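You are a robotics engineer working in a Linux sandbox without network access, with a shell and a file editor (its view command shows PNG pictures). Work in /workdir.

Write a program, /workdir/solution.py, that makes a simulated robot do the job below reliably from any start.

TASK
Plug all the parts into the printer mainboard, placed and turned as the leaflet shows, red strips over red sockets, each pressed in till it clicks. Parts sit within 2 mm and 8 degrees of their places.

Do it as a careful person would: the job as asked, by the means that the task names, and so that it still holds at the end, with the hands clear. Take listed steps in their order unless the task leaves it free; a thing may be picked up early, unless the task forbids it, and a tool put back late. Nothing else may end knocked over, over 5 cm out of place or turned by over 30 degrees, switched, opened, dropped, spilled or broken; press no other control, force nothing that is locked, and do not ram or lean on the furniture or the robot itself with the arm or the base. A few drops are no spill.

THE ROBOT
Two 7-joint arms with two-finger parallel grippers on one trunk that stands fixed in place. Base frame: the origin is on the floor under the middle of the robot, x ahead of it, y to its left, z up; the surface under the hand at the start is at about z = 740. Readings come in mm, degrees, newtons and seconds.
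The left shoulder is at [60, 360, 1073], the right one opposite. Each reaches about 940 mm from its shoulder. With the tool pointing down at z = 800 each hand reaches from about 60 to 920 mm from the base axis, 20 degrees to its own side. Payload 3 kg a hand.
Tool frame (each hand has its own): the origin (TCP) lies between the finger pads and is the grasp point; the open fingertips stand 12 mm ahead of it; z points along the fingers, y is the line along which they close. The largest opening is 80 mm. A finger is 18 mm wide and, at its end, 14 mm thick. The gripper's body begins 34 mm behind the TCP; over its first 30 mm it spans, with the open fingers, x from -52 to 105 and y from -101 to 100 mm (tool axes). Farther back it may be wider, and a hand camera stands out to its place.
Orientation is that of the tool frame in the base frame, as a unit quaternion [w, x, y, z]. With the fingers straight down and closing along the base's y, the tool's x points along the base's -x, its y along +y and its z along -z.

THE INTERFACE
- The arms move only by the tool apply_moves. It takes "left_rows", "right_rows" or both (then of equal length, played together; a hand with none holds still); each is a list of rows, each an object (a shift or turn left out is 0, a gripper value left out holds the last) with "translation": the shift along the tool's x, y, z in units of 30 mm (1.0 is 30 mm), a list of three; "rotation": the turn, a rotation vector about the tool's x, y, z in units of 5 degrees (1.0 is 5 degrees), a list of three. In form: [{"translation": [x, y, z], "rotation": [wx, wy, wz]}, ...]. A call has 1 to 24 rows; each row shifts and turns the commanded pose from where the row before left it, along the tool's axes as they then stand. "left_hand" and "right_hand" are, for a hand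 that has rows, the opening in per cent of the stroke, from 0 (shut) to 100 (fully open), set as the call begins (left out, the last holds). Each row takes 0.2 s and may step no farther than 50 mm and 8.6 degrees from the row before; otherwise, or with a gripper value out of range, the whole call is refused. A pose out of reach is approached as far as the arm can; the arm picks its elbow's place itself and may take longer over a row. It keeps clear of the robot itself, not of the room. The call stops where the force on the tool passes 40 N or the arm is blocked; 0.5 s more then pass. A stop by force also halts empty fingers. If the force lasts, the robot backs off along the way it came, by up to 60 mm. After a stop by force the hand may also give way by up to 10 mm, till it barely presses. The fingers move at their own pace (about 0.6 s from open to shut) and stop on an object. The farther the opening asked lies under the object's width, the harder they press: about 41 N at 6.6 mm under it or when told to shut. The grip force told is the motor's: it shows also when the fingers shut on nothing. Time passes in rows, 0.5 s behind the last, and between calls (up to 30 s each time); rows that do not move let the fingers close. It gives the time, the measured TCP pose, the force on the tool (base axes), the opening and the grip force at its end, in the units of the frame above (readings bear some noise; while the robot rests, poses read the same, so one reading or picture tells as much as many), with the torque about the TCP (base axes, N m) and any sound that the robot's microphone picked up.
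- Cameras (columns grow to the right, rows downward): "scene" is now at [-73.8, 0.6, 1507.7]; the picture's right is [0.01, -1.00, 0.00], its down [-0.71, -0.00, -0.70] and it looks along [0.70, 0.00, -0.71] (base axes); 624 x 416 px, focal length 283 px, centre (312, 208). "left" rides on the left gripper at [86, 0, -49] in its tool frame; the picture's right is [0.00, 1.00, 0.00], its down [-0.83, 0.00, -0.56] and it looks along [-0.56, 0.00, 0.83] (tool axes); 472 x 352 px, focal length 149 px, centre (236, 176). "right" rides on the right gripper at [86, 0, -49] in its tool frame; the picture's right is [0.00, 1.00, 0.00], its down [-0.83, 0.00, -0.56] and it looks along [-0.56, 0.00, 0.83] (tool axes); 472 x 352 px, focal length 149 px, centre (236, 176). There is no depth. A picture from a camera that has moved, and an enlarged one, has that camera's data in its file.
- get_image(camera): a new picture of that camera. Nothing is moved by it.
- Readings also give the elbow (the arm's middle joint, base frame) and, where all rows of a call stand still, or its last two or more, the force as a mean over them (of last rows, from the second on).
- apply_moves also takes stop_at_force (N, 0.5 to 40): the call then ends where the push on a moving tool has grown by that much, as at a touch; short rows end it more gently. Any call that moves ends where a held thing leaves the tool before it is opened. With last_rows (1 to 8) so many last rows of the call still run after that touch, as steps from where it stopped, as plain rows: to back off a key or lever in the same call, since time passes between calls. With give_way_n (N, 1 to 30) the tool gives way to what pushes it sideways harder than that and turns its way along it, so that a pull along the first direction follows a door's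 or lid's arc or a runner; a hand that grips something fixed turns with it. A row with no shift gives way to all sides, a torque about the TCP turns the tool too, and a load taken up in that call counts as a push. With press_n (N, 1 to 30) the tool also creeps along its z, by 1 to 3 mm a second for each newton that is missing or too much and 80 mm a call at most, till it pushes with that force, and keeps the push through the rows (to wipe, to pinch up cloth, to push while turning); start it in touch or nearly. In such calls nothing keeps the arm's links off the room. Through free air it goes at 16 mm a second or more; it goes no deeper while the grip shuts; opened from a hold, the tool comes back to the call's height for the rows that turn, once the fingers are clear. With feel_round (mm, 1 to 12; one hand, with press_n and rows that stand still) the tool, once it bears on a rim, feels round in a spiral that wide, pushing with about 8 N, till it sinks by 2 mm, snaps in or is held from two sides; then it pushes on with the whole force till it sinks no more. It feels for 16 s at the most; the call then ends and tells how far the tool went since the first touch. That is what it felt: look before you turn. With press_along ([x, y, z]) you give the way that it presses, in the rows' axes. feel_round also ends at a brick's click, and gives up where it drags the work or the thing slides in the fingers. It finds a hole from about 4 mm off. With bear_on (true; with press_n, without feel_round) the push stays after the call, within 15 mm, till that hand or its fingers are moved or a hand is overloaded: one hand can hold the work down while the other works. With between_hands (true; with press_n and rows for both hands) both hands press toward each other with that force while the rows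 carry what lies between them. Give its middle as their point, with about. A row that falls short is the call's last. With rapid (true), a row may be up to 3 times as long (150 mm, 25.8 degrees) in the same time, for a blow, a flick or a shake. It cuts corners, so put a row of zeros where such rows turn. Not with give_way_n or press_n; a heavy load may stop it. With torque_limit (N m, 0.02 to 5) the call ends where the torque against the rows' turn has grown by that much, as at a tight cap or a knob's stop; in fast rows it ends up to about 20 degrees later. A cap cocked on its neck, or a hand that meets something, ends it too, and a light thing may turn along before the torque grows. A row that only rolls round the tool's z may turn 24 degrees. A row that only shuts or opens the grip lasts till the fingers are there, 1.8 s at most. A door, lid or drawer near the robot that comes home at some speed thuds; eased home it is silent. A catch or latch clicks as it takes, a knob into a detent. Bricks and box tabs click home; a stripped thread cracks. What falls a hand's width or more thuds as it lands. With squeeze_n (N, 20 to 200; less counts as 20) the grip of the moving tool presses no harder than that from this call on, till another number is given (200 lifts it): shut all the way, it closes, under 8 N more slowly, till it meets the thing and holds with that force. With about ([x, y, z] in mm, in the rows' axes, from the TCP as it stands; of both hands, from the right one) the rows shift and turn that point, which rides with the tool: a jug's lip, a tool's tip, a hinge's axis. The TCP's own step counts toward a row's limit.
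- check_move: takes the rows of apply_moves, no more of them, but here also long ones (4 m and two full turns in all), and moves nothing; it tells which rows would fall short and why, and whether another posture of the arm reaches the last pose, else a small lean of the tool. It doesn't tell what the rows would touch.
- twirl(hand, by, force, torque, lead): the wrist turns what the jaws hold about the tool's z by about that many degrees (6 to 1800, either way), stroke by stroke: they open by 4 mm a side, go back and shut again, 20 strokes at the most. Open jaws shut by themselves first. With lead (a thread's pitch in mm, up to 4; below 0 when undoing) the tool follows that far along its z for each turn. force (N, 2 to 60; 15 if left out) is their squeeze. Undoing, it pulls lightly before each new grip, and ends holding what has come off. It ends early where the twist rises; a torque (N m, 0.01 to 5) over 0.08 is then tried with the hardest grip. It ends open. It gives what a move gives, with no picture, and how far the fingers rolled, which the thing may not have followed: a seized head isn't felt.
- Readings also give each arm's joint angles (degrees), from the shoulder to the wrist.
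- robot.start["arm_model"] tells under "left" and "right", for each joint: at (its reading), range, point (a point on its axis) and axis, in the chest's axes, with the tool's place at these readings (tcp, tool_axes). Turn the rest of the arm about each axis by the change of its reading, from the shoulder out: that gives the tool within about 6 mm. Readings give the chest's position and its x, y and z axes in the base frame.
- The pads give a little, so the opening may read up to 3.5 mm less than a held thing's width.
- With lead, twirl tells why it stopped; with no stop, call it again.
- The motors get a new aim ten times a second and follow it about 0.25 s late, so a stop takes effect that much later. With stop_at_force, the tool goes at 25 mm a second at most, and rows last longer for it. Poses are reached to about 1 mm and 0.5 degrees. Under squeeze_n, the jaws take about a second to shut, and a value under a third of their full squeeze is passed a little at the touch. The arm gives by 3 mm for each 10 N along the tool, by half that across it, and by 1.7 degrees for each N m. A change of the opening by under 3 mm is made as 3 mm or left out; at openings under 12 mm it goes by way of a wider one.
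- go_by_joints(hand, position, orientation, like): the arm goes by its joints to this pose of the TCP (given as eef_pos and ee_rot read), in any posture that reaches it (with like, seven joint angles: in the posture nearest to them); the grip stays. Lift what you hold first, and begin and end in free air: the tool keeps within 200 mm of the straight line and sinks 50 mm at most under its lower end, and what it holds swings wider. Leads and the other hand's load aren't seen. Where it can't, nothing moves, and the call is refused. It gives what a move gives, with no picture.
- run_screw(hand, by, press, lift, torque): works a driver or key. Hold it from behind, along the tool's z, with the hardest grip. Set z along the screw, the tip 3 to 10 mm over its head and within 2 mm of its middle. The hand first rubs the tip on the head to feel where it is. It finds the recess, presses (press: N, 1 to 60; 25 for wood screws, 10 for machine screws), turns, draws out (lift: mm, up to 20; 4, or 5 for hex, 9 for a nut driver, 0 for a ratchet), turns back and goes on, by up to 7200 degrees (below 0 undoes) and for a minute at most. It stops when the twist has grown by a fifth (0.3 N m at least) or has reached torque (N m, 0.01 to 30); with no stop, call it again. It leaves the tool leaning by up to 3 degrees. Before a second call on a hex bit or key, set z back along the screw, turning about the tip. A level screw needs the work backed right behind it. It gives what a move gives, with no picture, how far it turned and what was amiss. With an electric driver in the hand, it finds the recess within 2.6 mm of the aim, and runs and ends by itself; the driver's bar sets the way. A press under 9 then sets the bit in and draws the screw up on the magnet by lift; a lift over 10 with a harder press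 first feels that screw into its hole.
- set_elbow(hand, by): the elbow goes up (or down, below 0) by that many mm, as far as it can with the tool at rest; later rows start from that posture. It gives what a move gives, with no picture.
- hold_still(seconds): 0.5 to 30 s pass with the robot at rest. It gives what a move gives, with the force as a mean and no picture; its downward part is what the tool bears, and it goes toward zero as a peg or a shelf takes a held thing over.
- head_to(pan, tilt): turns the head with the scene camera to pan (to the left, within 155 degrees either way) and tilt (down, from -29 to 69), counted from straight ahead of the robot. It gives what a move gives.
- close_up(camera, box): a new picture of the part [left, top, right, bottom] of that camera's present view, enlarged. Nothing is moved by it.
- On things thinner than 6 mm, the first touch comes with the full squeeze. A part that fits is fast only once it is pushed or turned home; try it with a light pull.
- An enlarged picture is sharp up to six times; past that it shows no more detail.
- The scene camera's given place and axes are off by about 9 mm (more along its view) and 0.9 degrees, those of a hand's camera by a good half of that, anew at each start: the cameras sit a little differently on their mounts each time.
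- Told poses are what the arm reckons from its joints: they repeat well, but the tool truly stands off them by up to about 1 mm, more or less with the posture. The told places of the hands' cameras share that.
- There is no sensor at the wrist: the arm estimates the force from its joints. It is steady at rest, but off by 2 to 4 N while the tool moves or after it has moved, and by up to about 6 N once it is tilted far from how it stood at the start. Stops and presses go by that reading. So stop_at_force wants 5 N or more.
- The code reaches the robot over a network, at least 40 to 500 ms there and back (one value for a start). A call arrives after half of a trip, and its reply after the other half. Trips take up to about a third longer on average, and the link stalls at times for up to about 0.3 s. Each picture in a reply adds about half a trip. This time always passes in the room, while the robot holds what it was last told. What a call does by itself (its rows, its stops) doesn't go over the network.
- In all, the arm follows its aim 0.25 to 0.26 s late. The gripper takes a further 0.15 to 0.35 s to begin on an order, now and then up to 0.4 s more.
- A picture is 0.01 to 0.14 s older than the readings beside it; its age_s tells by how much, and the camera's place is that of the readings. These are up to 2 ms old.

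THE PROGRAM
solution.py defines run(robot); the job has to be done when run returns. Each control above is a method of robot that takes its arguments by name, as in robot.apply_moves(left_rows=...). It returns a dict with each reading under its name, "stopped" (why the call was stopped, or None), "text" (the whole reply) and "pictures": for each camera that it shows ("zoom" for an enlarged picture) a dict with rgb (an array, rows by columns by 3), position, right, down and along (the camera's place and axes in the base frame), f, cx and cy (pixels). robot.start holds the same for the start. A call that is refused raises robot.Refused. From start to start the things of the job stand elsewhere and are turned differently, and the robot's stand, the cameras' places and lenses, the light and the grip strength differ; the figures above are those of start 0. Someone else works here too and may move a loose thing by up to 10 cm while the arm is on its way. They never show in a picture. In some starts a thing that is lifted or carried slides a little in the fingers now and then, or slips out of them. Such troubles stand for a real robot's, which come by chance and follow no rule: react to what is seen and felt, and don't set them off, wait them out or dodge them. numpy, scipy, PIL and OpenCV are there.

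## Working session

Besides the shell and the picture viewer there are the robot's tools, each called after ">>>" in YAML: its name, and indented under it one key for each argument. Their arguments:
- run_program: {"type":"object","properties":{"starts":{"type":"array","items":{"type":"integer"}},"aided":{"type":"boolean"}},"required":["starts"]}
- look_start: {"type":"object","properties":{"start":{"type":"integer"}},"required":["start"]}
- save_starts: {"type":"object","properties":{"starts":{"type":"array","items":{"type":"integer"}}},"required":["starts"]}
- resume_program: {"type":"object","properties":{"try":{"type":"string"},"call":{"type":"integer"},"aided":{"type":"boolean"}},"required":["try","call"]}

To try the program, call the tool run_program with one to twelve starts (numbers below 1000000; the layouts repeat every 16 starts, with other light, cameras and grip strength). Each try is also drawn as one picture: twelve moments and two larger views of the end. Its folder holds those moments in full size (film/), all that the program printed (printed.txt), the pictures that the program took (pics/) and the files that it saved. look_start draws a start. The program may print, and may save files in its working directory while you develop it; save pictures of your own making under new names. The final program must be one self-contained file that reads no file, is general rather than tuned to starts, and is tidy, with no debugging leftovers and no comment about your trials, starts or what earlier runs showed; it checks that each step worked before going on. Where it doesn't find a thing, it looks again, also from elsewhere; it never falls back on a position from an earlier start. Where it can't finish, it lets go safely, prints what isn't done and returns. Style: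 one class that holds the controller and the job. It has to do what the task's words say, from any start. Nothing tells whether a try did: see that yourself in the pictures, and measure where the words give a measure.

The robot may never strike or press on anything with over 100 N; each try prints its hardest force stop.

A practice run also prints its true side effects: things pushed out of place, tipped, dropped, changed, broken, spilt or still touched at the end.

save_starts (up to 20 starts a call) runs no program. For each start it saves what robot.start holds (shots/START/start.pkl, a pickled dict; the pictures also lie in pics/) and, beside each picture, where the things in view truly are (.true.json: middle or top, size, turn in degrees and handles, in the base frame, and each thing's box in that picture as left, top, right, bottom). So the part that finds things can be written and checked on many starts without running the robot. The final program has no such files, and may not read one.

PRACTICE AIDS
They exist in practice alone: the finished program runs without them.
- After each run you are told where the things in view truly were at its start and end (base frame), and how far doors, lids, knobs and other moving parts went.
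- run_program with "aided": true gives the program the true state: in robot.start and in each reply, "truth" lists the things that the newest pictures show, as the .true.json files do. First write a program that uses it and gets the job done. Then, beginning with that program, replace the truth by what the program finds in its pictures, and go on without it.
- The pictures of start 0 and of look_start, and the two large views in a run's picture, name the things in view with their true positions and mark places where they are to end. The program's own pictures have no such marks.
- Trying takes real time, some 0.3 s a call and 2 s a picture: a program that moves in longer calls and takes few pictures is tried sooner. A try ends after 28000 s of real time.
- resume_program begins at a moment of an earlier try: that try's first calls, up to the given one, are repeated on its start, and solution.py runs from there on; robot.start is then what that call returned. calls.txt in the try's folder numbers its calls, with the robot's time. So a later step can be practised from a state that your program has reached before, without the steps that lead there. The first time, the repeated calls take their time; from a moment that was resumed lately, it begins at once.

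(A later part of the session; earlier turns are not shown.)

```bash
cd /workdir; sed -n 272,281p dev/f_job.py; echo ......; sed -n 520,845p dev/f_job.py
```

```text
        for thing.pose in starts:
            others = [(other.kind.shape, other.pose) for other in self.things() + self.carried()
                      if other.kind.name not in self.fixtures and norm((other.pose - thing.pose)[:2, 3]) < 120]
            scales = (4, 4, 3, 2, 2, 1, 1) if reach else (3, 2, 2, 1, 1)
            fits.append(fit_standing(thing.kind, thing.pose, views, scales, others + [views[-1].fingers], play))
        found = max(fits, key=lambda found: found.share)
        thing.pose = found.pose if found.share > 0.3 else before
        debug("refit", thing.kind.name, found.share, [round(f.share, 2) for f in fits], (inverse(before) @ found.pose)[:3, 3], rotvec(inverse(before) @ found.pose))
        return found.share

......
        return max(moving + [direct] * bool(direct), key=lambda grasp: grasp.merit, default=None)

    def best_sweep(self, part):
        """The best push that gets a part out of a tight spot, if any."""
        options = [Record(**vars(push), hand=hand, part=part)
                   for push in sweeps(part, self.obstacles(middle_of(part), part)) for hand in HANDS
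                   if min(reach(hand, push.start), reach(hand, push.end)) > 3
                   and not any(close(push.start, T, 10, 40) for T in self.failed_poses)]
        return max(options, key=lambda push: push.merit, default=None)

    def best_place(self, hand):
        """The tool's pose that sets the held part down on a free spot, turned so that it is easy to go on from there.

        A part that can't be laid on one of its faces is stood on the table as it hangs.
        """
        held, points = self.held[hand], self.obstacles()
        boxes = gripper_boxes(self.opening(hand), self.opening(hand) + 8)
        spots = [np.array([max(self.table.near + 150, 400) + x, y, TABLE]) for x in (0, 40, 80) for y in range(-300, 301, 50)]
        spots.sort(key=lambda spot: 0.1 * abs(spot[1] - 60 * SIDE[hand]) - min(norm((points - spot)[:, :2]).min(), 100))
        rest = max(held.kind.rests, key=lambda rest: -(rest @ inverse(held.pose))[2, 2])
        hanging = shift(z=-apply(DOWN @ held.pose, held.kind.cloud)[:, 2].min()) @ DOWN @ held.pose
        for lying in (rest, hanging):
            options = []
            for spot in spots:
                near = self.obstacles(spot)
                for yaw in range(0, 360, 30):
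                    part = Record(kind=held.kind, pose=shift(*spot) @ turn(z=yaw) @ lying)
                    T = part.pose @ inverse(held.pose)
                    raised = shift(z=max(0.5 - headroom(T, boxes, NOWHERE, 0), 0) * -T[2, 2])
                    if raised[2, 3] < 8 and reach(hand, T) > 5 and headroom(raised @ T, boxes, near, 8) > 0:
                        onward = self.way_to_plug(part, near) if lying is rest else None
                        options.append((onward.merit if onward else -5, raised @ T))
                if len(options) > 30 or any(merit > 6 for merit, _ in options):
                    break
            if options:
                debug("place", lying is rest, [round(m, 1) for m, _ in options])
                return max(options, key=lambda option: option[0])[1]
        raise RuntimeError(f"there is no place to set the {held.kind.name} down")

    def standing_in(self, part):
        """The open step in whose socket a loose part stands the right way round, if any."""
        for step, way in itertools.product(self.open_steps(part.kind), part.kind.ways):
            T = inverse(self.seat(step, way)) @ part.pose
            if norm(T[:2, 3]) < 2.5 and -2.5 < T[2, 3] < part.kind.pins - 0.7 and norm(rotvec(T)) < 10:
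                return Record(step=step, way=way)
        return None

    # ------------------------------------------------------------ handling

    def take(self, hand, part, grasp):
        """Goes in from the hand's place over a part and shuts the fingers on it; gives it as it is then held."""
        view = self.look_again(hand, part)
        if self.approach(hand, part.pose @ grasp.tool @ shift(z=1.2 * grasp.thin)) > 3:
            raise RuntimeError(f"the fingers didn't get down to the {part.kind.name}")
        self.look_again(hand, part, [view])
        self.grip(hand, 0)
        debug("gripped", self.opening(hand), grasp.width, self.now[f"{hand}_grasp_force"], self.force(hand))
        if not EMPTY < self.opening(hand) < grasp.width + 2:
            self.grip(hand, grasp.opening)
            raise RuntimeError(f"the fingers missed the {part.kind.name}")
        guesses = gripped(part.kind, inverse(self.tool(hand)) @ part.pose)
        return Record(kind=part.kind, pose=guesses[0], guesses=guesses, tries=0, sure=True)

    def pick(self, grasp):
        hand, part = grasp.hand, grasp.part
        debug("PICK", part.kind.name, middle_of(part), hand, grasp.merit, grasp.opening, grasp.tool[:3, 3], grasp.tool[:3, 2], (part.pose @ grasp.tool)[:3, 2])
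        self.failed_poses.append(part.pose @ grasp.tool)
        self.bring(hand, hovering(part.pose @ grasp.tool), grasp.opening)
        self.loose = [other for other in self.loose if other is not part]
        self.expect(part.kind, middle_of(part))
        held = self.held[hand] = self.take(hand, part, grasp)
        self.move(hand, shift(z=6) @ self.aim[hand], 3.0)
        self.withdraw(hand)
        self.look_in_hand(hand, held.guesses)
        self.failed_poses.pop()
        self.hints = []

    def sweep(self, push):
        """Pushes a part along what it lies on."""
        hand, part = push.hand, push.part
        debug("SWEEP", part.kind.name, middle_of(part), hand, push.merit, push.opening, (push.end - push.start)[:3, 3], push.start[:3, 2])
        self.failed_poses.append(push.start)
        self.bring(hand, hovering(push.start), push.opening)
        self.loose = [other for other in self.loose if other is not part]
        self.expect(part.kind, middle_of(part))
        before = middle_of(part)
        self.look_again(hand, part)
        start, end = (shift(*middle_of(part) - before) @ T for T in (push.start, push.end))
        if self.approach(hand, start) < 2:
            self.move(hand, end, 4.0, stop_at_force=9)
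            self.expect(part.kind, middle_of(part) + (self.tool(hand) - start)[:3, 3])
            self.move(hand, shift(*3 * unit((start - end)[:3, 3])) @ self.aim[hand], 3.0)
        self.withdraw(hand)

    def put_down(self, hand):
        held, place = self.held[hand], self.best_place(hand)
        debug("PUT DOWN", held.kind.name, place[:3, 3], place[:3, 2])
        self.bring(hand, hovering(place, self.load(hand)))
        if self.approach(hand, place) > 12:
            raise RuntimeError(f"something is in the way of setting the {held.kind.name} down")
        self.expect(held.kind, apply(self.tool(hand) @ held.pose, held.kind.middle))
        self.held[hand] = None
        self.grip(hand, max(self.opening(hand) + 8, 12))
        self.withdraw(hand)

    def pass_on(self, giver, taking):
        """The other hand takes the part by its top."""
        taker, held = OTHER[giver], self.held[giver]
        debug("PASS", held.kind.name, giver, taking.merit, taking.place[:3, 2])
        self.failed_poses.append(taking.place)
        self.bring(giver, taking.place)
        self.look_in_hand(giver)
        grasp = taking_grasp(held.kind, held.pose, self.opening(giver) + 1, taking.top)
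        part = Record(kind=held.kind, pose=self.tool(giver) @ held.pose)
        if not held.sure or not grasp or grasp.merit < 5.8 or slack(taker, part.pose @ grasp.tool) < 0:
            return
        self.travel(grasp.opening, **{taker: part.pose @ grasp.tool @ shift(z=-40)})
        try:
            self.held = {giver: None, taker: self.take(taker, part, grasp)}
            self.grip(giver, max(self.opening(giver) + 8, 12))
        finally:
            self.play({hand: line(self.aim[hand], self.aim[hand] @ shift(z=-40), 15.0) for hand in HANDS})
        self.failed_poses.pop()
        self.park(giver)
        self.look_in_hand(taker, self.held[taker].guesses)

    def sight_board(self, hand, step, views=()):
        """Fits the board anew as this hand sees it round a socket; gives how far that socket was off."""
        board, before = self.fixtures[BOARD.name], self.seat(step)
        views = [*views, self.look(hand, before[:3, 3], 130.0)]
        if self.refit(board, views) < 0.5 and self.refit(board, views + [self.look(hand)], 120) < 0.3:
            raise RuntimeError("the mainboard isn't where it was")
        return apart(before, self.seat(step))[0]

    def sight_pins(self, hand, seat):
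        """Fits the board, and the part over its socket, as its own hand and the other one see them.

        Gives the part's place relative to its seat.
        """
        own, board = self.look_at_held(hand), self.fixtures[BOARD.name]
        self.sight_board(hand, seat.step, [own])
        side = self.look(OTHER[hand], self.seat(seat.step)[:3, 3])
        others = self.covers([own], board.pose[:3, 3], board) + [(part.kind.shape, part.pose) for part in self.carried()]
        seen = fit(BOARD.shape, board.pose, [side], (4, 3, 2, 2, 1, 1), others, (board.pose, [3, 3, 3, 0.3, 0.3, 0.3]))
        debug("side", seen.share, (seen.pose - board.pose)[:3, 3], rotvec(seen.pose @ inverse(board.pose)))
        side.camera = board.pose @ inverse(seen.pose) @ side.camera
        self.fit_in_hand(hand, [own, side] if seen.share > 0.3 else [own])
        return (inverse(self.seat(seat.step)) @ self.tool(hand) @ self.held[hand].pose)[:3, 3]

    def push(self, hand, home, limit, mouth=np.inf):
        """Pushes straight down till the part clicks or the force passes the limit, then eases off.

        home is the tool's level with the part seated; higher than mouth over that, the push stays light.
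        """
        rest, self.clicked = self.force(hand), False
        while not self.clicked:
            force, height = self.force(hand) - rest, self.tool(hand)[2, 3] - home
            debug("  push", height, force)
            if force[2] > (LIGHT_PUSH if height > mouth else limit) or height < -4 or self.aim[hand][2, 3] < home - 30:
                break
            sideways = 0.1 * (force[:2] - np.clip(force[:2], -1, 1))
            if not self.play({hand: [shift(*sideways, -1.5) @ self.aim[hand]]}):
                break
        debug("pushed", self.clicked, self.tool(hand)[2, 3] - home, self.force(hand) - rest)
        self.move(hand, self.tool(hand))

    def plug(self, hand, seat):
        """Sets the held part into its socket and presses it in, while the other hand watches from the side."""
        held, watcher = self.held[hand], OTHER[hand]
        kind = held.kind
        debug("PLUG", kind.name, hand, seat.step, seat.way, seat.spare)

        def target(height, x=0.0, y=0.0):
            return self.seat(seat.step) @ shift(x, y, height) @ turn(z=seat.way) @ inverse(held.pose)

        for _ in range(3):
            self.bring(hand, target(CEILING - self.seat(seat.step)[2, 3] + kind.pins))
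            if self.sight_board(hand, seat.step, [self.look_at_held(hand)]) < 8:
                break
        socket = self.seat(seat.step)
        yaw = heading(socket[:, 1]) - 45 * SIDE[watcher] - heading(socket[:3, 3] - shoulder(watcher))
        self.travel(80.0, 120.0, **{watcher: self.viewpoint(watcher, socket[:3, 3], 290, 55, yaw)})
        self.sight_pins(hand, seat)
        for x, y in AIM_OFFSETS:
            if not self.move(hand, target(kind.pins + 7), 5.0, stop_at_force=8):
                raise RuntimeError(f"the {kind.name} met something over its socket")
            self.sight_pins(hand, seat)
            if not held.sure or not self.can_plug(hand, seat):
                return self.withdraw(hand)
            self.move(hand, target(kind.pins + 3, x, y), 5.0)
            self.hone(hand, target(kind.pins + 3, x, y), 0.2)
            self.push(hand, target(0)[2, 3], FIRM_PUSH, np.inf if kind.tight else 0.55 * kind.pins)
            debug("ERROR", kind.name, (inverse(self.seat(seat.step)) @ self.tool(hand) @ held.pose)[:3, 3], (x, y))
            if self.clicked:
                break
            offset = self.sight_pins(hand, seat)
            debug("OFFSET", offset)
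            if held.sure and offset[2] < kind.pins - 1.5 and norm(offset[:2]) < 2:
                self.push(hand, target(0)[2, 3], FULL_PUSH)
                break
            self.move(hand, shift(z=5) @ self.aim[hand], 2.0)
        else:
            held.sure = False
            return self.withdraw(hand)
        self.held[hand] = None
        self.grip(hand, max(self.opening(hand) + 6, 12))
        self.withdraw(hand)
        self.check_seated(hand, kind, seat, self.clicked)

    def press_home(self, part, seat):
        """Presses with shut fingers on the top of a part that stands in its socket."""
        kind = part.kind
        grips = [shift(z=kind.top + TIP) @ turn(z=yaw) @ DOWN for yaw in (0, 180)]
        hand, grip = max(itertools.product(HANDS, grips), key=lambda way: reach(way[0], self.seat(seat.step) @ way[1]))
        debug("PRESS", kind.name, hand, seat.step)
        self.loose = [other for other in self.loose if other is not part]
        self.bring(hand, hovering(self.seat(seat.step) @ grip), 12.0)
        self.sight_board(hand, seat.step)
        self.grip(hand, 0)
        self.move(hand, shift(z=kind.pins + 3) @ self.seat(seat.step) @ grip, 5.0, stop_at_force=8)
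        self.push(hand, (self.seat(seat.step) @ grip)[2, 3], FULL_PUSH)
        self.withdraw(hand)
        self.grip(hand, 40)
        self.check_seated(hand, kind, seat, True)

    def check_seated(self, hand, kind, seat, pressed):
        """Counts a step as done if its part was pressed home and is seen to sit in its place."""
        part = Record(kind=kind, pose=self.seat(seat.step, seat.way))
        self.expect(kind, middle_of(part))
        if pressed:
            self.seated[seat.step] = seat.way
            try:
                self.sight_board(hand, seat.step)
            finally:
                del self.seated[seat.step]
            part.pose = self.seat(seat.step, seat.way)
            self.look_again(hand, part)
            debug("SEATED", kind.name, (inverse(self.seat(seat.step, seat.way)) @ part.pose)[:3, 3], rotvec(inverse(self.seat(seat.step, seat.way)) @ part.pose))
            if close(part.pose, self.seat(seat.step, seat.way), 2, 8):
                self.seated[seat.step], self.hints = seat.way, []

    # ------------------------------------------------------------ the job

    def advance(self, kind):
        """Does the next thing that brings a part of this kind nearer to its socket."""
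        for hand, held in self.held.items():
            if held:
                held.tries += 1
                if held.kind is kind and held.sure and held.tries <= 3:
                    seat = self.best_seat(hand, kind, inverse(held.pose))
                    if self.can_plug(hand, seat):
                        return self.plug(hand, seat)
                    taking = self.best_taking(hand, kind, held.pose, self.opening(hand) + 1)
                    if taking:
                        return self.pass_on(hand, taking)
                return self.put_down(hand)
        if not self.fixtures_known:
            self.find_fixtures()
        if any(kind is missing for missing in self.wanted()):
            self.find_parts()
        parts = [part for part in self.loose if part.kind is kind]
        for part in parts:
            if self.standing_in(part):
                return self.press_home(part, self.standing_in(part))
        grasp = max(filter(None, map(self.best_grasp, parts)), key=lambda grasp: grasp.merit, default=None)
        push = next(filter(None, map(self.best_sweep, parts)), None) if not grasp or grasp.merit < 0.5 else None
        if not grasp and not push:
            self.loose = [part for part in self.loose if part.kind is not kind]
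            raise RuntimeError(f"no {kind.name} is found that can be taken")
        return self.sweep(push) if push else self.pick(grasp)

    def back_off(self):
        """After a setback: notes what has left the hands, and takes them clear of the table."""
        self.fixtures_known = False
        for hand in HANDS:
            self.aim[hand] = self.aim[hand] if close(self.aim[hand], self.tool(hand), 15, 5) else self.tool(hand)
            held = self.held[hand]
            if held:
                self.grip(hand, 0)
            if held and self.opening(hand) < EMPTY:
                self.expect(held.kind, np.array([*(self.tool(hand) @ held.pose)[:2, 3], TABLE + 10]))
                self.held[hand] = None
            if self.tool(hand)[2, 3] < CEILING + TIP:
                self.withdraw(hand)
        for hand in sorted(HANDS, key=lambda hand: -SIDE[hand] * self.tool(hand)[1, 3]):
            self.park(hand)

    def work_on(self, kind):
        """Plugs in all parts of a kind, unless it goes wrong too often."""
        setbacks, clear = self.setbacks, True
        for _ in range(30 + 10 * len(self.open_steps(kind))):
            if not self.open_steps(kind) or self.setbacks > setbacks + 10:
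                break
            try:
                if not clear:
                    self.back_off()
                clear = True
                self.advance(kind)
            except (RuntimeError, self.robot.Refused) as setback:
                debug("SETBACK", kind.name, setback)
                self.setbacks, clear = self.setbacks + 1, False

    def finish(self):
        """Sets down what the hands still hold, and takes them clear."""
        self.back_off()
        for hand in HANDS:
            if self.held[hand]:
                self.put_down(hand)
                self.park(hand)

    def run(self):
        for kind in KINDS + KINDS:
            self.work_on(kind)
        for _ in range(3):
            try:
                self.finish()
                break
            except (RuntimeError, self.robot.Refused) as setback:
                debug("SETBACK", "finish", setback)
                self.setbacks += 1
        missing = [STEPS[step][0].name for step in range(len(STEPS)) if step not in self.seated]
        print(f"Not plugged in: {', '.join(missing)}." if missing else "All parts are plugged in.")


def run(robot):
    Assembly(robot).run()
```

```bash
cd /workdir; cat dev/e_plan.py; cat dev/z_debug.py dev/build.py dev/odd.sh dev/brief.py
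```

```text
from d_search import *
# ---------------------------------------------------------------- the arms, and ways to take hold

HANDS = ("left", "right")
OTHER = {"left": "right", "right": "left"}
SIDE = {"left": 1, "right": -1}
DOWN = turn(y=180)
MOUNT = pose((86, 0, -49), np.array([[0, 1, 0], [-0.82708, 0, -0.56209], [-0.56209, 0, 0.82708]]).T)
TIP, PAD_BACK, PAD_SIDE = 12.0, -5.6, 8.9
CEILING = TABLE + 48  # nothing but the leaflet stands higher, wherever it may have been moved to
LEANS = (0, -12, 12, -24, 24, -36, 36, -44, 44, -52, 52)
NOWHERE = np.empty((0, 3))
BODY_CLOUD = point_cloud([("", box((-54, -31), 40, (-70, -45))), ("", box((31, 105), 40, (-70, -34))),
                          ("", box(62, 202, (-70, -34)))], 6.0)
FINGER_CLOUD = point_cloud([("", box(2 * PAD_SIDE, span, (-25, TIP))) for span in ((-14.4, -0.1), (0.1, 14.4))], 1.2)


def shoulder(hand):
    return np.array([60.0, 360.0 * SIDE[hand], 1073.0])


def posture(hand, T):
    """For the arm with its elbow up: the last joint's roll from mid-range, and the slack to the nearest limit."""
    along, flange = T[:3, 2], T[:3, 3] - 207 * T[:3, 2] - shoulder(hand)
    forearm = radial = unit(flange * [1, 1, 0])
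    for _ in range(5):
        lead = forearm + 0.2 * radial
        out = unit(lead - (lead @ along) * along + 1e-9)
        wrist = flange - 88 * out
        span = norm(wrist)
        fold = np.arccos(min((span ** 2 + 392.8 ** 2 - 326.6 ** 2) / (2 * 392.8 * span), 1))
        pitch = np.arcsin(wrist[2] / span) - fold - np.radians(12.1)
        forearm = unit(wrist * [1, 1, 0]) * np.cos(pitch) + [0, 0, np.sin(pitch)]
    bend, tilt = np.degrees(np.arccos(np.clip([forearm @ along, -along[2]], -1, 1)))
    roll = wrap(np.degrees(np.arctan2(out @ T[:3, 1], -out @ T[:3, 0])) - 45 * SIDE[hand])
    return roll, min(712 - span, span - 240, max(bend - 14, 20 - tilt, 75 - abs(roll)), 163 - abs(roll))


def slack(hand, T):
    return posture(hand, T)[1]


def reach(hand, T):
    """The arm's slack at a grasp and on its way in; a hand doesn't go far over to the other's side."""
    return min(slack(hand, T), slack(hand, T @ shift(z=-45)), 260 + SIDE[hand] * T[1, 3])


def nearer_hand(point):
    return "left" if point[1] > 20 else "right"


def line(A, B, step=45.0, roll=0.0):
    """Poses a row apart from A to B, eased at both ends, that on the way roll the last joint by this much."""
    unrolled = B @ turn(z=-roll)

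    def at(share):
        return between(A, unrolled, share) @ turn(z=roll * share)

    angle = 4 * max(apart(at(share), at(share + 0.25))[1] for share in (0, 0.375, 0.75))
    count = int(np.ceil(max(apart(A, B)[0] / step, angle / min(8.0, step), 1e-6)))
    strides = np.array([0.5] + [1.0] * (count - 1) + [0.5]) if count > 1 else np.ones(1)
    return [at(share) for share in np.cumsum(strides) / strides.sum()]


def gripper_boxes(width, opening, load=0.0):
    """The room that the gripper takes while it shuts from the opening to the width, and on its way in.

    Each box is (low x, high x, low y, high y, front z) in the tool's frame; it is mirrored in y and endless backward.
    """
    inner, outer = width / 2, opening / 2
    boxes = [(-9, 9, inner, outer + 14.4, TIP), (-9, 9, inner, outer + 19, PAD_BACK), (-9, 9, inner, outer + 24, -11),
             (-11, 11, inner, outer + 28, -17), (-31, 31, 0, 101, -34), (0, 105, 0, 20, -34), (-53, 0, 0, 20, -44),
             (-52, 52, 0, 52, -70)]
    return boxes + ([(-20, 20, 0, 20, TIP + load)] if load else [])


def headroom(T, boxes, points, margin, floor=TABLE):
    """How far the tool can go on along its z till it meets the floor or one of the points."""
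    x, y, z = apply(inverse(T), points).T
    y = np.abs(y)
    lowest = min(T[2, 3] + min(T[2, 0] * x0, T[2, 0] * x1) - abs(T[2, 1]) * y1 + T[2, 2] * front
                 for x0, x1, _, y1, front in boxes)
    room = (lowest - floor) / max(-T[2, 2], 0.2)
    for x0, x1, y0, y1, front in boxes:
        under = (x > x0 - margin) & (x < x1 + margin) & (y > y0 - margin) & (y < y1 + margin)
        room = min(room, z[under].min(initial=np.inf) - front)
    return room


def hovering(T, load=0.0):
    """The pose back along the tool's z from which a hand goes in to this one."""
    return T @ shift(z=min(headroom(T, gripper_boxes(0, 40, load), NOWHERE, 0, CEILING), -40))


def pinch(local, give=0.9):
    """Of points in the tool's frame: the middle and width of what the pads meet, and the patch that both share.

    give is how much farther the pads may come as the thing turns between them.
    """
    within = local[(np.abs(local[:, 0]) < PAD_SIDE) & (local[:, 2] > PAD_BACK) & (local[:, 2] < TIP)]
    if len(within) < 10:
        return 0.0, 0.0, np.zeros(2)
    low, high = within[:, 1].min(), within[:, 1].max()
    one, two = within[within[:, 1] < low + give][:, ::2], within[within[:, 1] > high - give][:, ::2]
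    return (low + high) / 2, high - low, np.minimum(one.max(0), two.max(0)) - np.maximum(one.min(0), two.min(0))


def make_grasp(part, deepest, points, give=0.9):
    """The grasp that comes as near to the deepest one (in the part's frame) as the surroundings let it, if any."""
    local = apply(inverse(deepest), part.kind.cloud)
    passed = local[(np.abs(local[:, 0]) < PAD_SIDE + 1) & (local[:, 2] < TIP + 0.3), 1]
    if not len(passed):
        return None
    deepest, width, best = deepest @ shift(y=(passed.min() + passed.max()) / 2), np.ptp(passed), None
    for gap, margin in ((4.0, 3.0), (2.5, 1.5), (1.6, 0.7)):
        opening = max(width + 2 * gap, 12.0)
        short = max(0.5 - headroom(part.pose @ deepest, gripper_boxes(width, opening), points, margin), 0)
        if short > 25:
            continue
        T = deepest @ shift(z=-short)
        middle, held, patch = pinch(apply(inverse(T), part.kind.cloud), give)
        merit = np.sqrt(np.prod(np.clip(patch, 0, 7))) + margin
        if patch.min() > 1.2 and patch.max() > 2.5 and abs(middle) < gap - 1 and (best is None or merit > best.merit):
            best = Record(tool=T, opening=opening, width=held, merit=merit, thin=patch[1] < 3)
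        if short == 0:
            break
    return best


def gripped(kind, T):
    """Where a part at this pose in the tool's frame may get to as the fingers shut: squared up by them, or not quite."""
    jaws = T[:3, np.argmax(np.abs(T[1, :3]))]
    middle = apply(T, kind.middle)
    square = Rotation.align_vectors([[0, np.sign(jaws[1]), 0]], [jaws])[0].as_rotvec(degrees=True)
    shares = np.linspace(1, 0, 1 + int(norm(square) / 6))
    poses = [shift(*middle) @ turn(*share * square) @ shift(*-middle) @ T for share in shares]
    return [shift(y=-pinch(apply(U, kind.cloud))[0]) @ U for U in poses]


def top_grips(kind):
    """Tool poses, in the part's frame, that can plug the part in: from its top, shutting along its y."""
    return [shift(z=kind.tips + TIP) @ turn(z=yaw) @ DOWN for yaw in (0, 180)]


def side_grips(kind):
    """Tool poses that hold the part's lower end, with the camera on the pins' side, and leave its top free."""
    corners = [(x, 0, z) for x in (-PAD_SIDE, PAD_SIDE) for z in (PAD_BACK, TIP)]
    for yaw, lean, more in itertools.product((0, 90, 180, 270), (-8, 0, 8, 16, 24, 35, 50, 70, 90), (0, 3, 6)):
        T = turn(z=yaw) @ turn(y=90 - lean) @ shift(z=-4)
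        yield shift(z=kind.split + more - apply(T, corners)[:, 2].max()) @ T


def square_grips(part):
    """Tool poses that shut along one of the part's axes, from above."""
    down = -part.pose[2, :3]
    for jaws in np.vstack([np.eye(3), -np.eye(3)]):
        if abs(jaws @ down) < 0.7:
            along = unit(down - (down @ jaws) * jaws)
            T = pose(part.kind.middle, np.c_[np.cross(jaws, along), jaws, along])
            for lean, offset in itertools.product(LEANS, (0, -4, 4, -8, 8, -12, 12)):
                yield T @ turn(y=lean) @ shift(offset, 0, -4)


def skew_grips(part):
    """Tool poses that shut along any level line, from above."""
    middle = inverse(part.pose) @ pose(apply(part.pose, part.kind.middle))
    for yaw, lean, offset in itertools.product(range(0, 360, 15), (0, -16, 16, -32, 32, -48, 48), (0, -5, 5, -10, 10)):
        yield middle @ turn(z=yaw) @ DOWN @ turn(y=lean) @ shift(offset, 0, -4)


def taking_grasp(kind, held, width, top):
    """The grasp with which the other hand takes a part, held so in fingers this far apart, by its top."""
    level = shift(z=2 * TABLE) @ inverse(held)
    giver = np.vstack([BODY_CLOUD, FINGER_CLOUD + np.sign(FINGER_CLOUD) * [0, width / 2, 0]])
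    return make_grasp(Record(kind=kind, pose=level @ held), top, apply(level, giver))


def handover_pose(giver, held, grip, point, failed):
    """The best pose for a hand to hold a part out at the point, for the other to take with this grip; and its slack."""
    taker = held @ grip
    across = unit([0, 0, 1] - taker[:3, 2])
    down = [0, 0, 1] + taker[:3, 2] + 0.02 * np.array([1, 0, 0])
    down = unit(down - (down @ across) * across)
    wanted = np.array([[0, -SIDE[giver], 0], [0, 0, -1], [SIDE[giver], 0, 0]]).T
    level = pose(axes=wanted @ np.array([across, down, np.cross(across, down)]))
    boxes, options = gripper_boxes(20, 30), []
    for yaw, roll in itertools.product((0, -15, 15, -30, 30), (0, -20, 20, -40, 40)):
        T = turn(z=yaw) @ turn(y=roll) @ level
        T[:3, 3] = point - T[:3, :3] @ held[:3, 3]
        lowest = min(apply(tool, [(x, side * y, z) for x0, x1, _, y, z in boxes for x in (x0, x1) for side in (-1, 1)])[:, 2].min()
                     for tool in (T, T @ taker))
        T[2, 3] += max(TABLE + 60 - lowest, 0)
        spare = min(slack(giver, T), slack(OTHER[giver], T @ taker), slack(OTHER[giver], T @ taker @ shift(z=-40)))
        failures = sum(close(T, U, 40, 25) for U in failed)
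        options.append((min(spare, 15) - 0.1 * np.hypot(yaw, roll) - 12 * failures, spare, T))
        if spare > 15 and not failures:
            break
    return max(options, key=lambda option: option[0])[:0:-1]


def sweeps(part, points):
    """Level pushes with a finger that get a part farther from what stands round it.

    Each has the hand's opening, the tool's poses before and after, and a merit: the room that the part gains,
    less something for a finger that leans, above all over the part.
    """
    cloud, middle = apply(part.pose, part.kind.cloud[::3]), middle_of(part)
    low, high = cloud[:, 2].min(), cloud[:, 2].max()
    points = points[points[:, 2] > low + 1]

    def room(point):
        return (norm((points - point)[:, :2]) - 0.5 * (points[:, 2] - low)).min(initial=45)

    for course, length in itertools.product(range(0, 360, 30), (20, 40, 70)):
        frame = shift(*middle[:2]) @ turn(z=course)
        own, others = apply(inverse(frame), cloud), apply(inverse(frame), points)
        gain = room(apply(frame, (length, 0, 0))) - room(middle)
        lane = np.all((others > [0, own[:, 1].min() + 1, 0]) & (others < own.max(0) + [length, -1, 0]), 1)
        if gain < 4 or lane.any():
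            continue
        for opening, yaw, lean in itertools.product((14, 60), range(0, 360, 30), LEANS):
            T, boxes = turn(z=yaw) @ DOWN @ turn(y=lean), gripper_boxes(opening, opening)
            tip = apply(T, box(2 * PAD_SIDE, (opening / 2, opening / 2 + 14.4), (TIP - 1, TIP)))
            T[:3, 3] = (own[:, 0].min() - 2 - tip[:, 0].max(), -tip[tip[:, 2] < tip[:, 2].min() + 3, 1].mean(),
                        low + np.clip(0.25 * (high - low), 0.8, 3) - tip[:, 2].min())
            path = [frame @ shift(x) @ T for x in np.linspace(0, length + 2, 2 + length // 15)]
            if headroom(path[0], boxes, cloud, 0.5, 0) > 0 and all(headroom(U, boxes, points, 1.5) > 0 for U in path):
                yield Record(opening=opening, start=path[0], end=path[-1], merit=gain - 30 * T[2, 2] + 25 * min(T[0, 2], 0))


def middle_of(part):
    return apply(part.pose, part.kind.middle)


def settled(part, fixtures):
    """The part's pose, put square on the level or into the holder where it is seen to rest."""
    T, kind = part.pose, part.kind
    for thing in fixtures:
        for own, at in thing.kind.holders:
            for home in (thing.pose @ shift(*at) @ turn(z=yaw) for yaw in (0, 180) if own is kind):
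                if close(T, home, 3.5, 6):
                    return home
    rest = min(kind.rests, key=lambda rest: norm(rest[2, :3] - T[2, :3]))
    if norm(rest[2, :3] - T[2, :3]) < np.radians(3):
        level = turn(*np.degrees(np.cross(T[:3, :3] @ rest[2, :3], [0, 0, 1])))
        T = shift(*apply(T, kind.middle)) @ level @ shift(*-apply(T, kind.middle)) @ T
    floors = [TABLE] + [TABLE + thing.kind.floor for thing in fixtures if np.all(
        np.abs(apply(inverse(thing.pose) @ T, kind.middle)[:2]) < thing.kind.half)]
    gap = min(np.array(floors) - apply(T, kind.cloud)[:, 2].min(), key=abs)
    return shift(z=gap if gap > -2 else 0) @ T
import pickle, time, traceback, os
np.set_printoptions(precision=2, suppress=True, linewidth=220)
class Log:
    def __init__(s, robot):
        s._r = robot; s.start = robot.start; s.Refused = robot.Refused; s.log = [('start', {}, robot.start)]; s.t = robot.start.get('time', 0)
    def __getattr__(s, n):
        def f(**k):
            o = getattr(s._r, n)(**k); s.log.append((n, k, o)); s.t = o.get('time', s.t); return o
        return f
STATE = Record(log=None, lines=[], shots=[], job=None)
def debug(*a):
    def f(x):
        if isinstance(x, (float, np.floating)): return '%.2f' % x
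        return str(x).replace('np.float64', '').replace('np.float32', '')
    line = '[%d %.0f] ' % (len(STATE.log.log), STATE.log.t) + ' '.join(map(f, a))
    STATE.lines.append(line)
    if os.environ.get('VERBOSE'): print(line)
def debug_reply(r):
    if r.get('stopped') or r.get('heard'): debug('REPLY', r.get('heard'), (r.get('stopped') or '')[:160])
def shot(name, shape, T, views, others=()):
    STATE.shots.append((name, len(STATE.log.log), shape, T, [Record(rgb=v.rgb.astype('u1'), lens=v.lens, camera=v.camera) for v in views], others))
def save_all():
    open('debug.txt', 'w').write('\n'.join(STATE.lines) + '\n')
    pickle.dump(STATE.log.log, open('log.pkl', 'wb'))
    j = STATE.job
    dump = lambda t: (t.kind.name, t.pose)
    pickle.dump(dict(mount=j.mount, fixtures=[dump(t) for t in j.fixtures.values()], loose=[dump(t) for t in j.loose],
                     seated=j.seated), open('state.pkl', 'wb'))
    tiles = []
    for name, n, shape, T, views, others in STATE.shots:
        for v in views:
            P = edge_samples(shape, T, v, 2.5, others).pixels
            im = v.rgb[:, :, ::-1].copy()
            for u, w in P.round().astype(int): im[w, u] = (255, 0, 255)
            if len(P) and np.ptp(P, axis=0).max() > 260: im = cv2.resize(cv2.copyMakeBorder(im, 60, 60, 0, 0, 0), (260, 260), interpolation=cv2.INTER_AREA); im = cv2.copyMakeBorder(im, 0, 92, 0, 212, 0); P = np.array([[0, 0]])
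            c = np.clip(((P.min(0) + P.max(0)) / 2 if len(P) else np.array([236, 176])).astype(int), 130, [342, 222])
            im = np.ascontiguousarray(im[c[1] - 130:c[1] + 130, c[0] - 130:c[0] + 130][::-1, ::-1])
            cv2.putText(im, '%d %s' % (n, name), (2, 12), 0, .45, (0, 0, 0), 3); cv2.putText(im, '%d %s' % (n, name), (2, 12), 0, .45, (255, 255, 255), 1)
            tiles.append(im)
    for k in range(0, len(tiles), 28):
        t = tiles[k:k + 28]; t += [np.zeros_like(t[0])] * (-len(t) % 7)
        cv2.imwrite('shots%d.png' % (k // 28), np.vstack([np.hstack(t[i:i + 7]) for i in range(0, len(t), 7)]))
def run(robot):
    STATE.log = Log(robot); STATE.job = Assembly(STATE.log)
    try:
        (experiment if 'experiment' in globals() else Assembly.run)(STATE.job)
    except BaseException:
        print(traceback.format_exc()[-700:]); STATE.lines.append(traceback.format_exc())
    finally:
        save_all()
"""build.py [final | experiment.py]: concatenates the modules into solution.py (dev: with the logging wrapper)."""
import sys,re,ast
D='/workdir/dev/'; arg=sys.argv[1] if len(sys.argv)>1 else ''
parts=[re.sub(r'^from [a-f]_\w+ import \*\n','',open(D+n+'.py').read(),flags=re.M).strip('\n') for n in('a_geom','b_models','c_match','d_search','e_plan','f_job')]
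src='\n\n\n'.join(parts)+'\n'
if arg=='final':
    lines=src.split('\n')
    for node in ast.walk(ast.parse(src)):
        if isinstance(node,ast.Expr) and isinstance(node.value,ast.Call) and getattr(node.value.func,'id','') in('debug','shot','debug_reply'):
            for k in range(node.lineno-1,node.end_lineno): lines[k]=None
    src='\n'.join(l for l in lines if l is not None)
else:
    src+='\n\n'+open(D+'z_debug.py').read()+('\n'+open(arg).read() if arg else '')
compile(src,'solution.py','exec'); open('/workdir/solution.py','w').write(src); print(len(src.split('\n')),'lines')
#!/bin/bash
# odd.sh RUNPREFIX: only the lines of the condensed log that aren't plain successes
for d in /workdir/runs/$1_start*; do echo "=== ${d##*start}"; python3 /workdir/dev/brief.py $d | cut -c1-170 | grep -v -E '^$|^[0-9]+/[0-9]+s [a-z]+ +\[[^]]*\] (left|right) [0-9. ]+((pass )?plug \(T [-0-9.]+\) OK\[[^]]*\]|put) *$' | head -${2:-14}; done
"""brief.py RUN [from_call to_call]: condensed log"""
import sys,re
L=open(sys.argv[1].rstrip('/')+'/debug.txt').read().split('\n')
if len(sys.argv)>2:
    a,b=int(sys.argv[2]),int(sys.argv[3]); push=[]
    for l in L:
        m=re.match(r'\[(\d+) ',l)
        if m and a<=int(m[1])<=b:
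            if '  push' in l: w=l.replace('[',' ').replace(']',' ').split(); push.append('%.1f:%.0f'%(float(w[3]),float(w[-1]))); continue
            if push: print('   push',' '.join(push)); push=[]
            print(re.sub(r' +',' ',l)[:170])
else:
    out=[]
    for l in L:
        m=re.match(r'\[(\d+) (\d+)\] (\S+) (.*)',l)
        if not m: continue
        n,t,k,r=m.groups()
        if k=='PICK': out.append('\n%s/%ss %s %s'%(n,t,r.split('[')[0].split()[0][:5],re.sub(r'\.\d+','',re.search(r'\[.*?\]',r)[0]).replace(' ',' ')+r.split(']')[1][:13]))
        elif k in('PASS','PUT','PLUG','PRESS','SWEEP'): out.append(k.lower())
        elif k=='pushed': out.append('(%s %s)'%(r[0],r.split()[1]))
        elif k=='SEATED': out.append('OK'+re.sub(r' +',' ',re.search(r'\[.*?\]',r)[0]))
        elif k=='SETBACK': out.append('\n   %s !! %s'%(n,r[:90]))
        elif k in('OFFSET',): out.append(k)
        elif k=='REPLY' and 'stopped' in r and 'passed' in r: out.append('40N')
    print(re.sub(r' +',' ',' '.join(out)))
```

```bash
cd /workdir; python3 dev/brief.py runs/016_start56 395 700 | head -90
```

```text
   push 0.6:23
[396 517] REPLY snap 
[396 517] pushed True -0.48 [-3. 2.6 23.2]
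[397 518] ERROR stepper driver [-0.61 0.54 -0.58] (0, 0)
[401 523] refit mainboard 0.68 [(0.68)] [-0.36 0.18 -0.28] [-0.04 0.02 0.27]
[402 523] again stepper driver 0.74 226.43 [-0.13 -0.07 -0.07] [-0.42 0.08 -0.32]
[402 523] SEATED stepper driver [ 0.07 -0.13 -0.07] [-0.08 -0.42 -0.32]
[402 523] PICK wireless module [ 667.61 -414.37 746.58] right 10.78 42.00 [ 0. 0. 10.] [ 0. 0. -1.] [-0. 0. -1.]
[405 530] again wireless module 0.72 390.01 [ 0.28 -0.27 -0.1 ] [-0.3 0.02 -0.09]
[408 537] approached [-0.3 0.44 0.3 ]
[409 537] again wireless module 0.62 295.77 [-0.11 0.09 -0.03] [-0. 0.12 0.03]
[411 540] gripped 32.90 34.00 28.80 [-0.9 -0.7 -0.9]
[414 543] in hand 1 wireless module 0.70 32.90 [ 0.08 -0.01 -0.09] [-0.45 -0.05 -0.31] along -0.11
[414 543] PLUG wireless module right 5 0 0.85
[416 550] elbow right -29.77 None
[418 550] refit mainboard 0.59 [(0.59)] [0.01 0.85 0.11] [ 0.1 -0.06 -0.3 ]
[420 554] short [('left', ((25.35579059762324), (3.87778159684377)), [26.4, 10.5, 8.3, 139.8, 12.4, 10.2, -19.4])]
[422 556] short [('left', ((24.4552462973896), (3.87778159684377)), [26.5, 10.6, 8.2, 139.7, 12.3, 10.2, -19.2])]
[424 558] short [('left', ((24.4552462973896), (3.87778159684377)), [26.5, 10.6, 8.2, 139.7, 12.3, 10.2, -19.2])]
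[426 558] refit mainboard 0.59 [(0.59)] [-0.13 -0.23 -0.18] [-0.06 0.07 0.06]
[427 558] side 0.48 [-0.58 0.24 0.74] [-0.13 -0.11 0.12]
[427 558] in hand 2 wireless module 0.65 32.90 [ 0.18 -0.02 -0.07] [0.17 0.14 0.35] along -0.19
[430 562] refit mainboard 0.58 [(0.58)] [ 0.2 -0.03 -0.17] [-0.01 -0.15 -0.04]
[431 562] side 0.47 [-0.42 0.27 0.76] [-0.04 -0.11 0.1 ]
[431 562] in hand 2 wireless module 0.59 32.90 [-0.24 -0.01 0.1 ] [-0.02 -0.19 0.04] along 0.25
   push 9.3:0 7.8:-1 6.5:-0 6.6:-0 6.6:-0 6.6:-0 6.6:-0 6.6:-0 6.6:-0 6.6:-0 6.6:-0 6.6:-0 6.6:-0 6.6:-0 6.6:-0 6.6:-0 6.6:-0 6.6:-0 6.6:-0 6.6:-0 6.6:-0 6.6:-0 6.6:-0 6.6:-0 6.6:-0 6.6:-0 6.6:-0 6.6:-0
[465 592] pushed False 6.57 [ 0.8 -1.3 -0.5]
[466 592] ERROR wireless module [-1.45 1.53 44.57] (0, 0)
[468 592] refit mainboard 0.63 [(0.63)] [-0.35 0.16 0.14] [0.1 0.18 0.01]
[469 592] side 0.48 [-0.61 -0.07 0.78] [-0.13 -0.07 0.17]
[469 592] in hand 2 wireless module 0.63 32.90 [ 0.08 0.01 -0.02] [-0.07 0.12 0.11] along -0.08
[469 592] OFFSET [-1.4 1.49 44.7 ]
[473 596] refit mainboard 0.63 [(0.63)] [ 0.2 -0.37 0.07] [-0.03 -0.01 0.01]
[474 596] side 0.50 [-0.19 0.08 0.6 ] [-0.16 -0.1 0.17]
[474 596] in hand 2 wireless module 0.59 32.90 [ 0.15 -0. -0.08] [ 0.02 0.08 -0.04] along -0.17
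[482 606] SETBACK wireless module an arm can't reach its goal
[486 612] PLUG wireless module right 5 0 0.75
[489 614] refit mainboard 0.58 [(0.58)] [0.31 0.09 0.14] [-0.03 -0.05 0.09]
[491 618] short [('left', ((26.4297322602039), (4.304692544160625)), [28.4, 10.4, 6.3, 139.7, 12.4, 10.6, -18.8])]
[493 620] short [('left', ((26.329971462641204), (4.304692544160625)), [28.4, 10.4, 6.3, 139.7, 12.4, 10.6, -18.8])]
[495 622] short [('left', ((26.4297322602039), (4.304692544160625)), [28.4, 10.4, 6.3, 139.7, 12.4, 10.6, -18.8])]
[497 622] refit mainboard 0.59 [(0.59)] [-0.02 0.05 -0.08] [-0.03 -0. -0.06]
[498 622] side 0.49 [-0.38 0.22 0.66] [-0.11 -0.11 0.12]
[498 622] in hand 2 wireless module 0.63 32.90 [-0.02 0.01 0.01] [0.02 0.07 0.12] along 0.02
[501 626] refit mainboard 0.56 [(0.56)] [-0.39 0.05 -0.02] [ 0. -0.08 0.02]
[502 626] side 0.48 [-0.44 -0.19 0.69] [-0.06 -0.09 0.07]
[502 626] in hand 2 wireless module 0.61 32.90 [-0.07 -0.01 0.03] [ 0.01 -0.09 -0.02] along 0.08
[510 634] SETBACK wireless module an arm can't reach its goal
[514 641] PLUG wireless module right 5 0 0.79
[517 642] refit mainboard 0.58 [(0.58)] [ 0.13 -0.14 0.14] [0.04 0.08 0.03]
[519 646] short [('left', ((26.077756642913222), (4.35051628949733)), [25.4, 10.8, 9.0, 139.6, 10.6, 10.4, -17.4])]
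[521 648] short [('left', ((26.086354916909475), (4.35051628949733)), [25.4, 10.8, 9.0, 139.6, 10.6, 10.4, -17.4])]
[523 650] short [('left', ((26.086354916909475), (4.35051628949733)), [25.4, 10.8, 9.0, 139.6, 10.6, 10.4, -17.4])]
[525 650] refit mainboard 0.58 [(0.58)] [ 0.09 0.16 -0.08] [-0.04 -0.02 -0.03]
[526 650] side 0.49 [-0.51 0.08 0.63] [-0.08 -0.11 0.13]
[526 650] in hand 2 wireless module 0.62 32.90 [ 0.11 0.01 -0.04] [0.06 0.14 0.15] along -0.12
[529 654] refit mainboard 0.56 [(0.56)] [-0.05 -0. -0.12] [ 0.04 -0.05 0.04]
[530 654] side 0.48 [-0.4 -0.18 0.49] [-0.06 -0.09 0.06]
[530 654] in hand 2 wireless module 0.61 32.90 [-0.03 -0. 0.01] [-0.1 -0.12 -0.18] along 0.03
   push 9.7:0 9.7:0 9.7:0 9.7:0 9.7:0 9.7:0 9.7:0 9.7:0 9.7:0 9.7:0 9.7:0 9.7:0 9.7:0 9.7:0 9.7:0 9.7:0 9.7:0 9.7:0 9.7:0 9.7:0 9.7:0 9.7:0 9.7:0 9.7:0 9.7:0 9.7:0 9.7:0 9.7:0
[562 681] pushed False 9.66 [-0.1 0.1 0. ]
[563 682] ERROR wireless module [-0.66 0.25 49.86] (0, 0)
[565 682] refit mainboard 0.62 [(0.62)] [-0.14 0.03 0.05] [ 0.03 0.11 -0.12]
[566 682] side 0.48 [-0.46 -0.32 0.51] [-0.14 -0.07 0.19]
[566 682] in hand 2 wireless module 0.58 32.90 [ 0.03 0.02 -0.01] [-0.05 0.03 0.04] along -0.03
[566 682] OFFSET [-0.63 0.42 49.96]
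[570 686] refit mainboard 0.63 [(0.63)] [ 0.02 -0.01 0.18] [0.01 0.01 0.07]
[571 686] side 0.50 [-0.45 -0.33 0.3 ] [-0.14 -0.07 0.15]
[571 686] in hand 2 wireless module 0.60 32.90 [-0.01 -0. 0.02] [-0.01 0.02 -0.02] along 0.02
   push 8.7:0 7.3:1 6.8:1 6.8:2 6.8:2 6.8:2 6.8:2 6.8:2 6.8:2 6.8:2 6.8:2 6.8:2 6.8:2 6.8:2 6.8:2 6.8:2 6.8:2 6.8:2 6.8:2 6.8:2 6.8:2 6.8:2 6.8:2 6.8:2 6.8:2 6.8:2 6.8:2
[601 713] pushed False 6.78 [ 1.6 -1.4 1.5]
[602 714] ERROR wireless module [-1.85 -1.47 43.58] (0, 0)
[604 714] refit mainboard 0.62 [(0.62)] [ 0.26 -0.2 -0.16] [-0.03 -0. 0.07]
[605 714] side 0.48 [-0.53 -0.33 0.62] [-0.11 -0.09 0.15]
[605 714] in hand 2 wireless module 0.60 32.90 [-0. 0.01 -0.02] [ 0.08 -0.04 0.07] along -0.01
[605 714] OFFSET [-2.14 -1.37 43.75]
[609 718] refit mainboard 0.62 [(0.62)] [0.26 0.16 0.06] [-0.01 -0.03 -0.01]
[610 718] side 0.50 [-0.57 -0.2 0.4 ] [-0.11 -0.1 0.15]
[610 718] in hand 2 wireless module 0.59 32.90 [ 0. -0.01 0.01] [-0.02 0.03 0.04] along 0.01
   push 9.4:0 8.0:0 6.7:2 6.7:2 6.7:2 6.7:2 6.7:2 6.7:2 6.7:2 6.7:2 6.7:2 6.7:2 6.7:2 6.7:2 6.7:2 6.7:2 6.7:2 6.7:2 6.7:2 6.6:2 6.6:2 6.6:2 6.6:2 6.6:2 6.6:2 6.6:2 6.6:2 6.6:2
[641 746] pushed False 6.64 [-0.9 0. 2. ]
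[642 746] ERROR wireless module [-0.52 1.16 44.14] (1, 0)
[644 746] refit mainboard 0.61 [(0.61)] [ 0.72 -0.36 0.16] [ 0.05 -0. 0.21]
[645 746] side 0.48 [-0.54 -0.39 0.49] [-0.09 -0.07 0.17]
[645 746] in hand 2 wireless module 0.61 32.90 [-0.06 0.01 0.04] [ 0.01 0.07 -0.03] along 0.07
[645 746] OFFSET [-1.27 1.33 43.96]
[649 750] refit mainboard 0.63 [(0.63)] [ 0.2 -0.04 -0.13] [-0. 0.02 0.02]
[650 750] side 0.50 [-0.45 -0.15 0.49] [-0.11 -0.08 0.17]
[650 750] in hand 2 wireless module 0.59 32.90 [ 0.15 -0.01 -0.07] [-0.06 0.07 -0.05] along -0.17
   push 9.6:0 9.6:0 9.6:0 9.6:0 9.6:0 9.6:0 9.6:0 9.6:0 9.6:0 9.6:0 9.6:0 9.6:0 9.6:0 9.6:0 9.6:0 9.6:0 9.6:0 9.6:0 9.6:0 9.6:0 9.6:0 9.6:0 9.6:0 9.6:0 9.6:0 9.6:0 9.6:0 9.6:0
```

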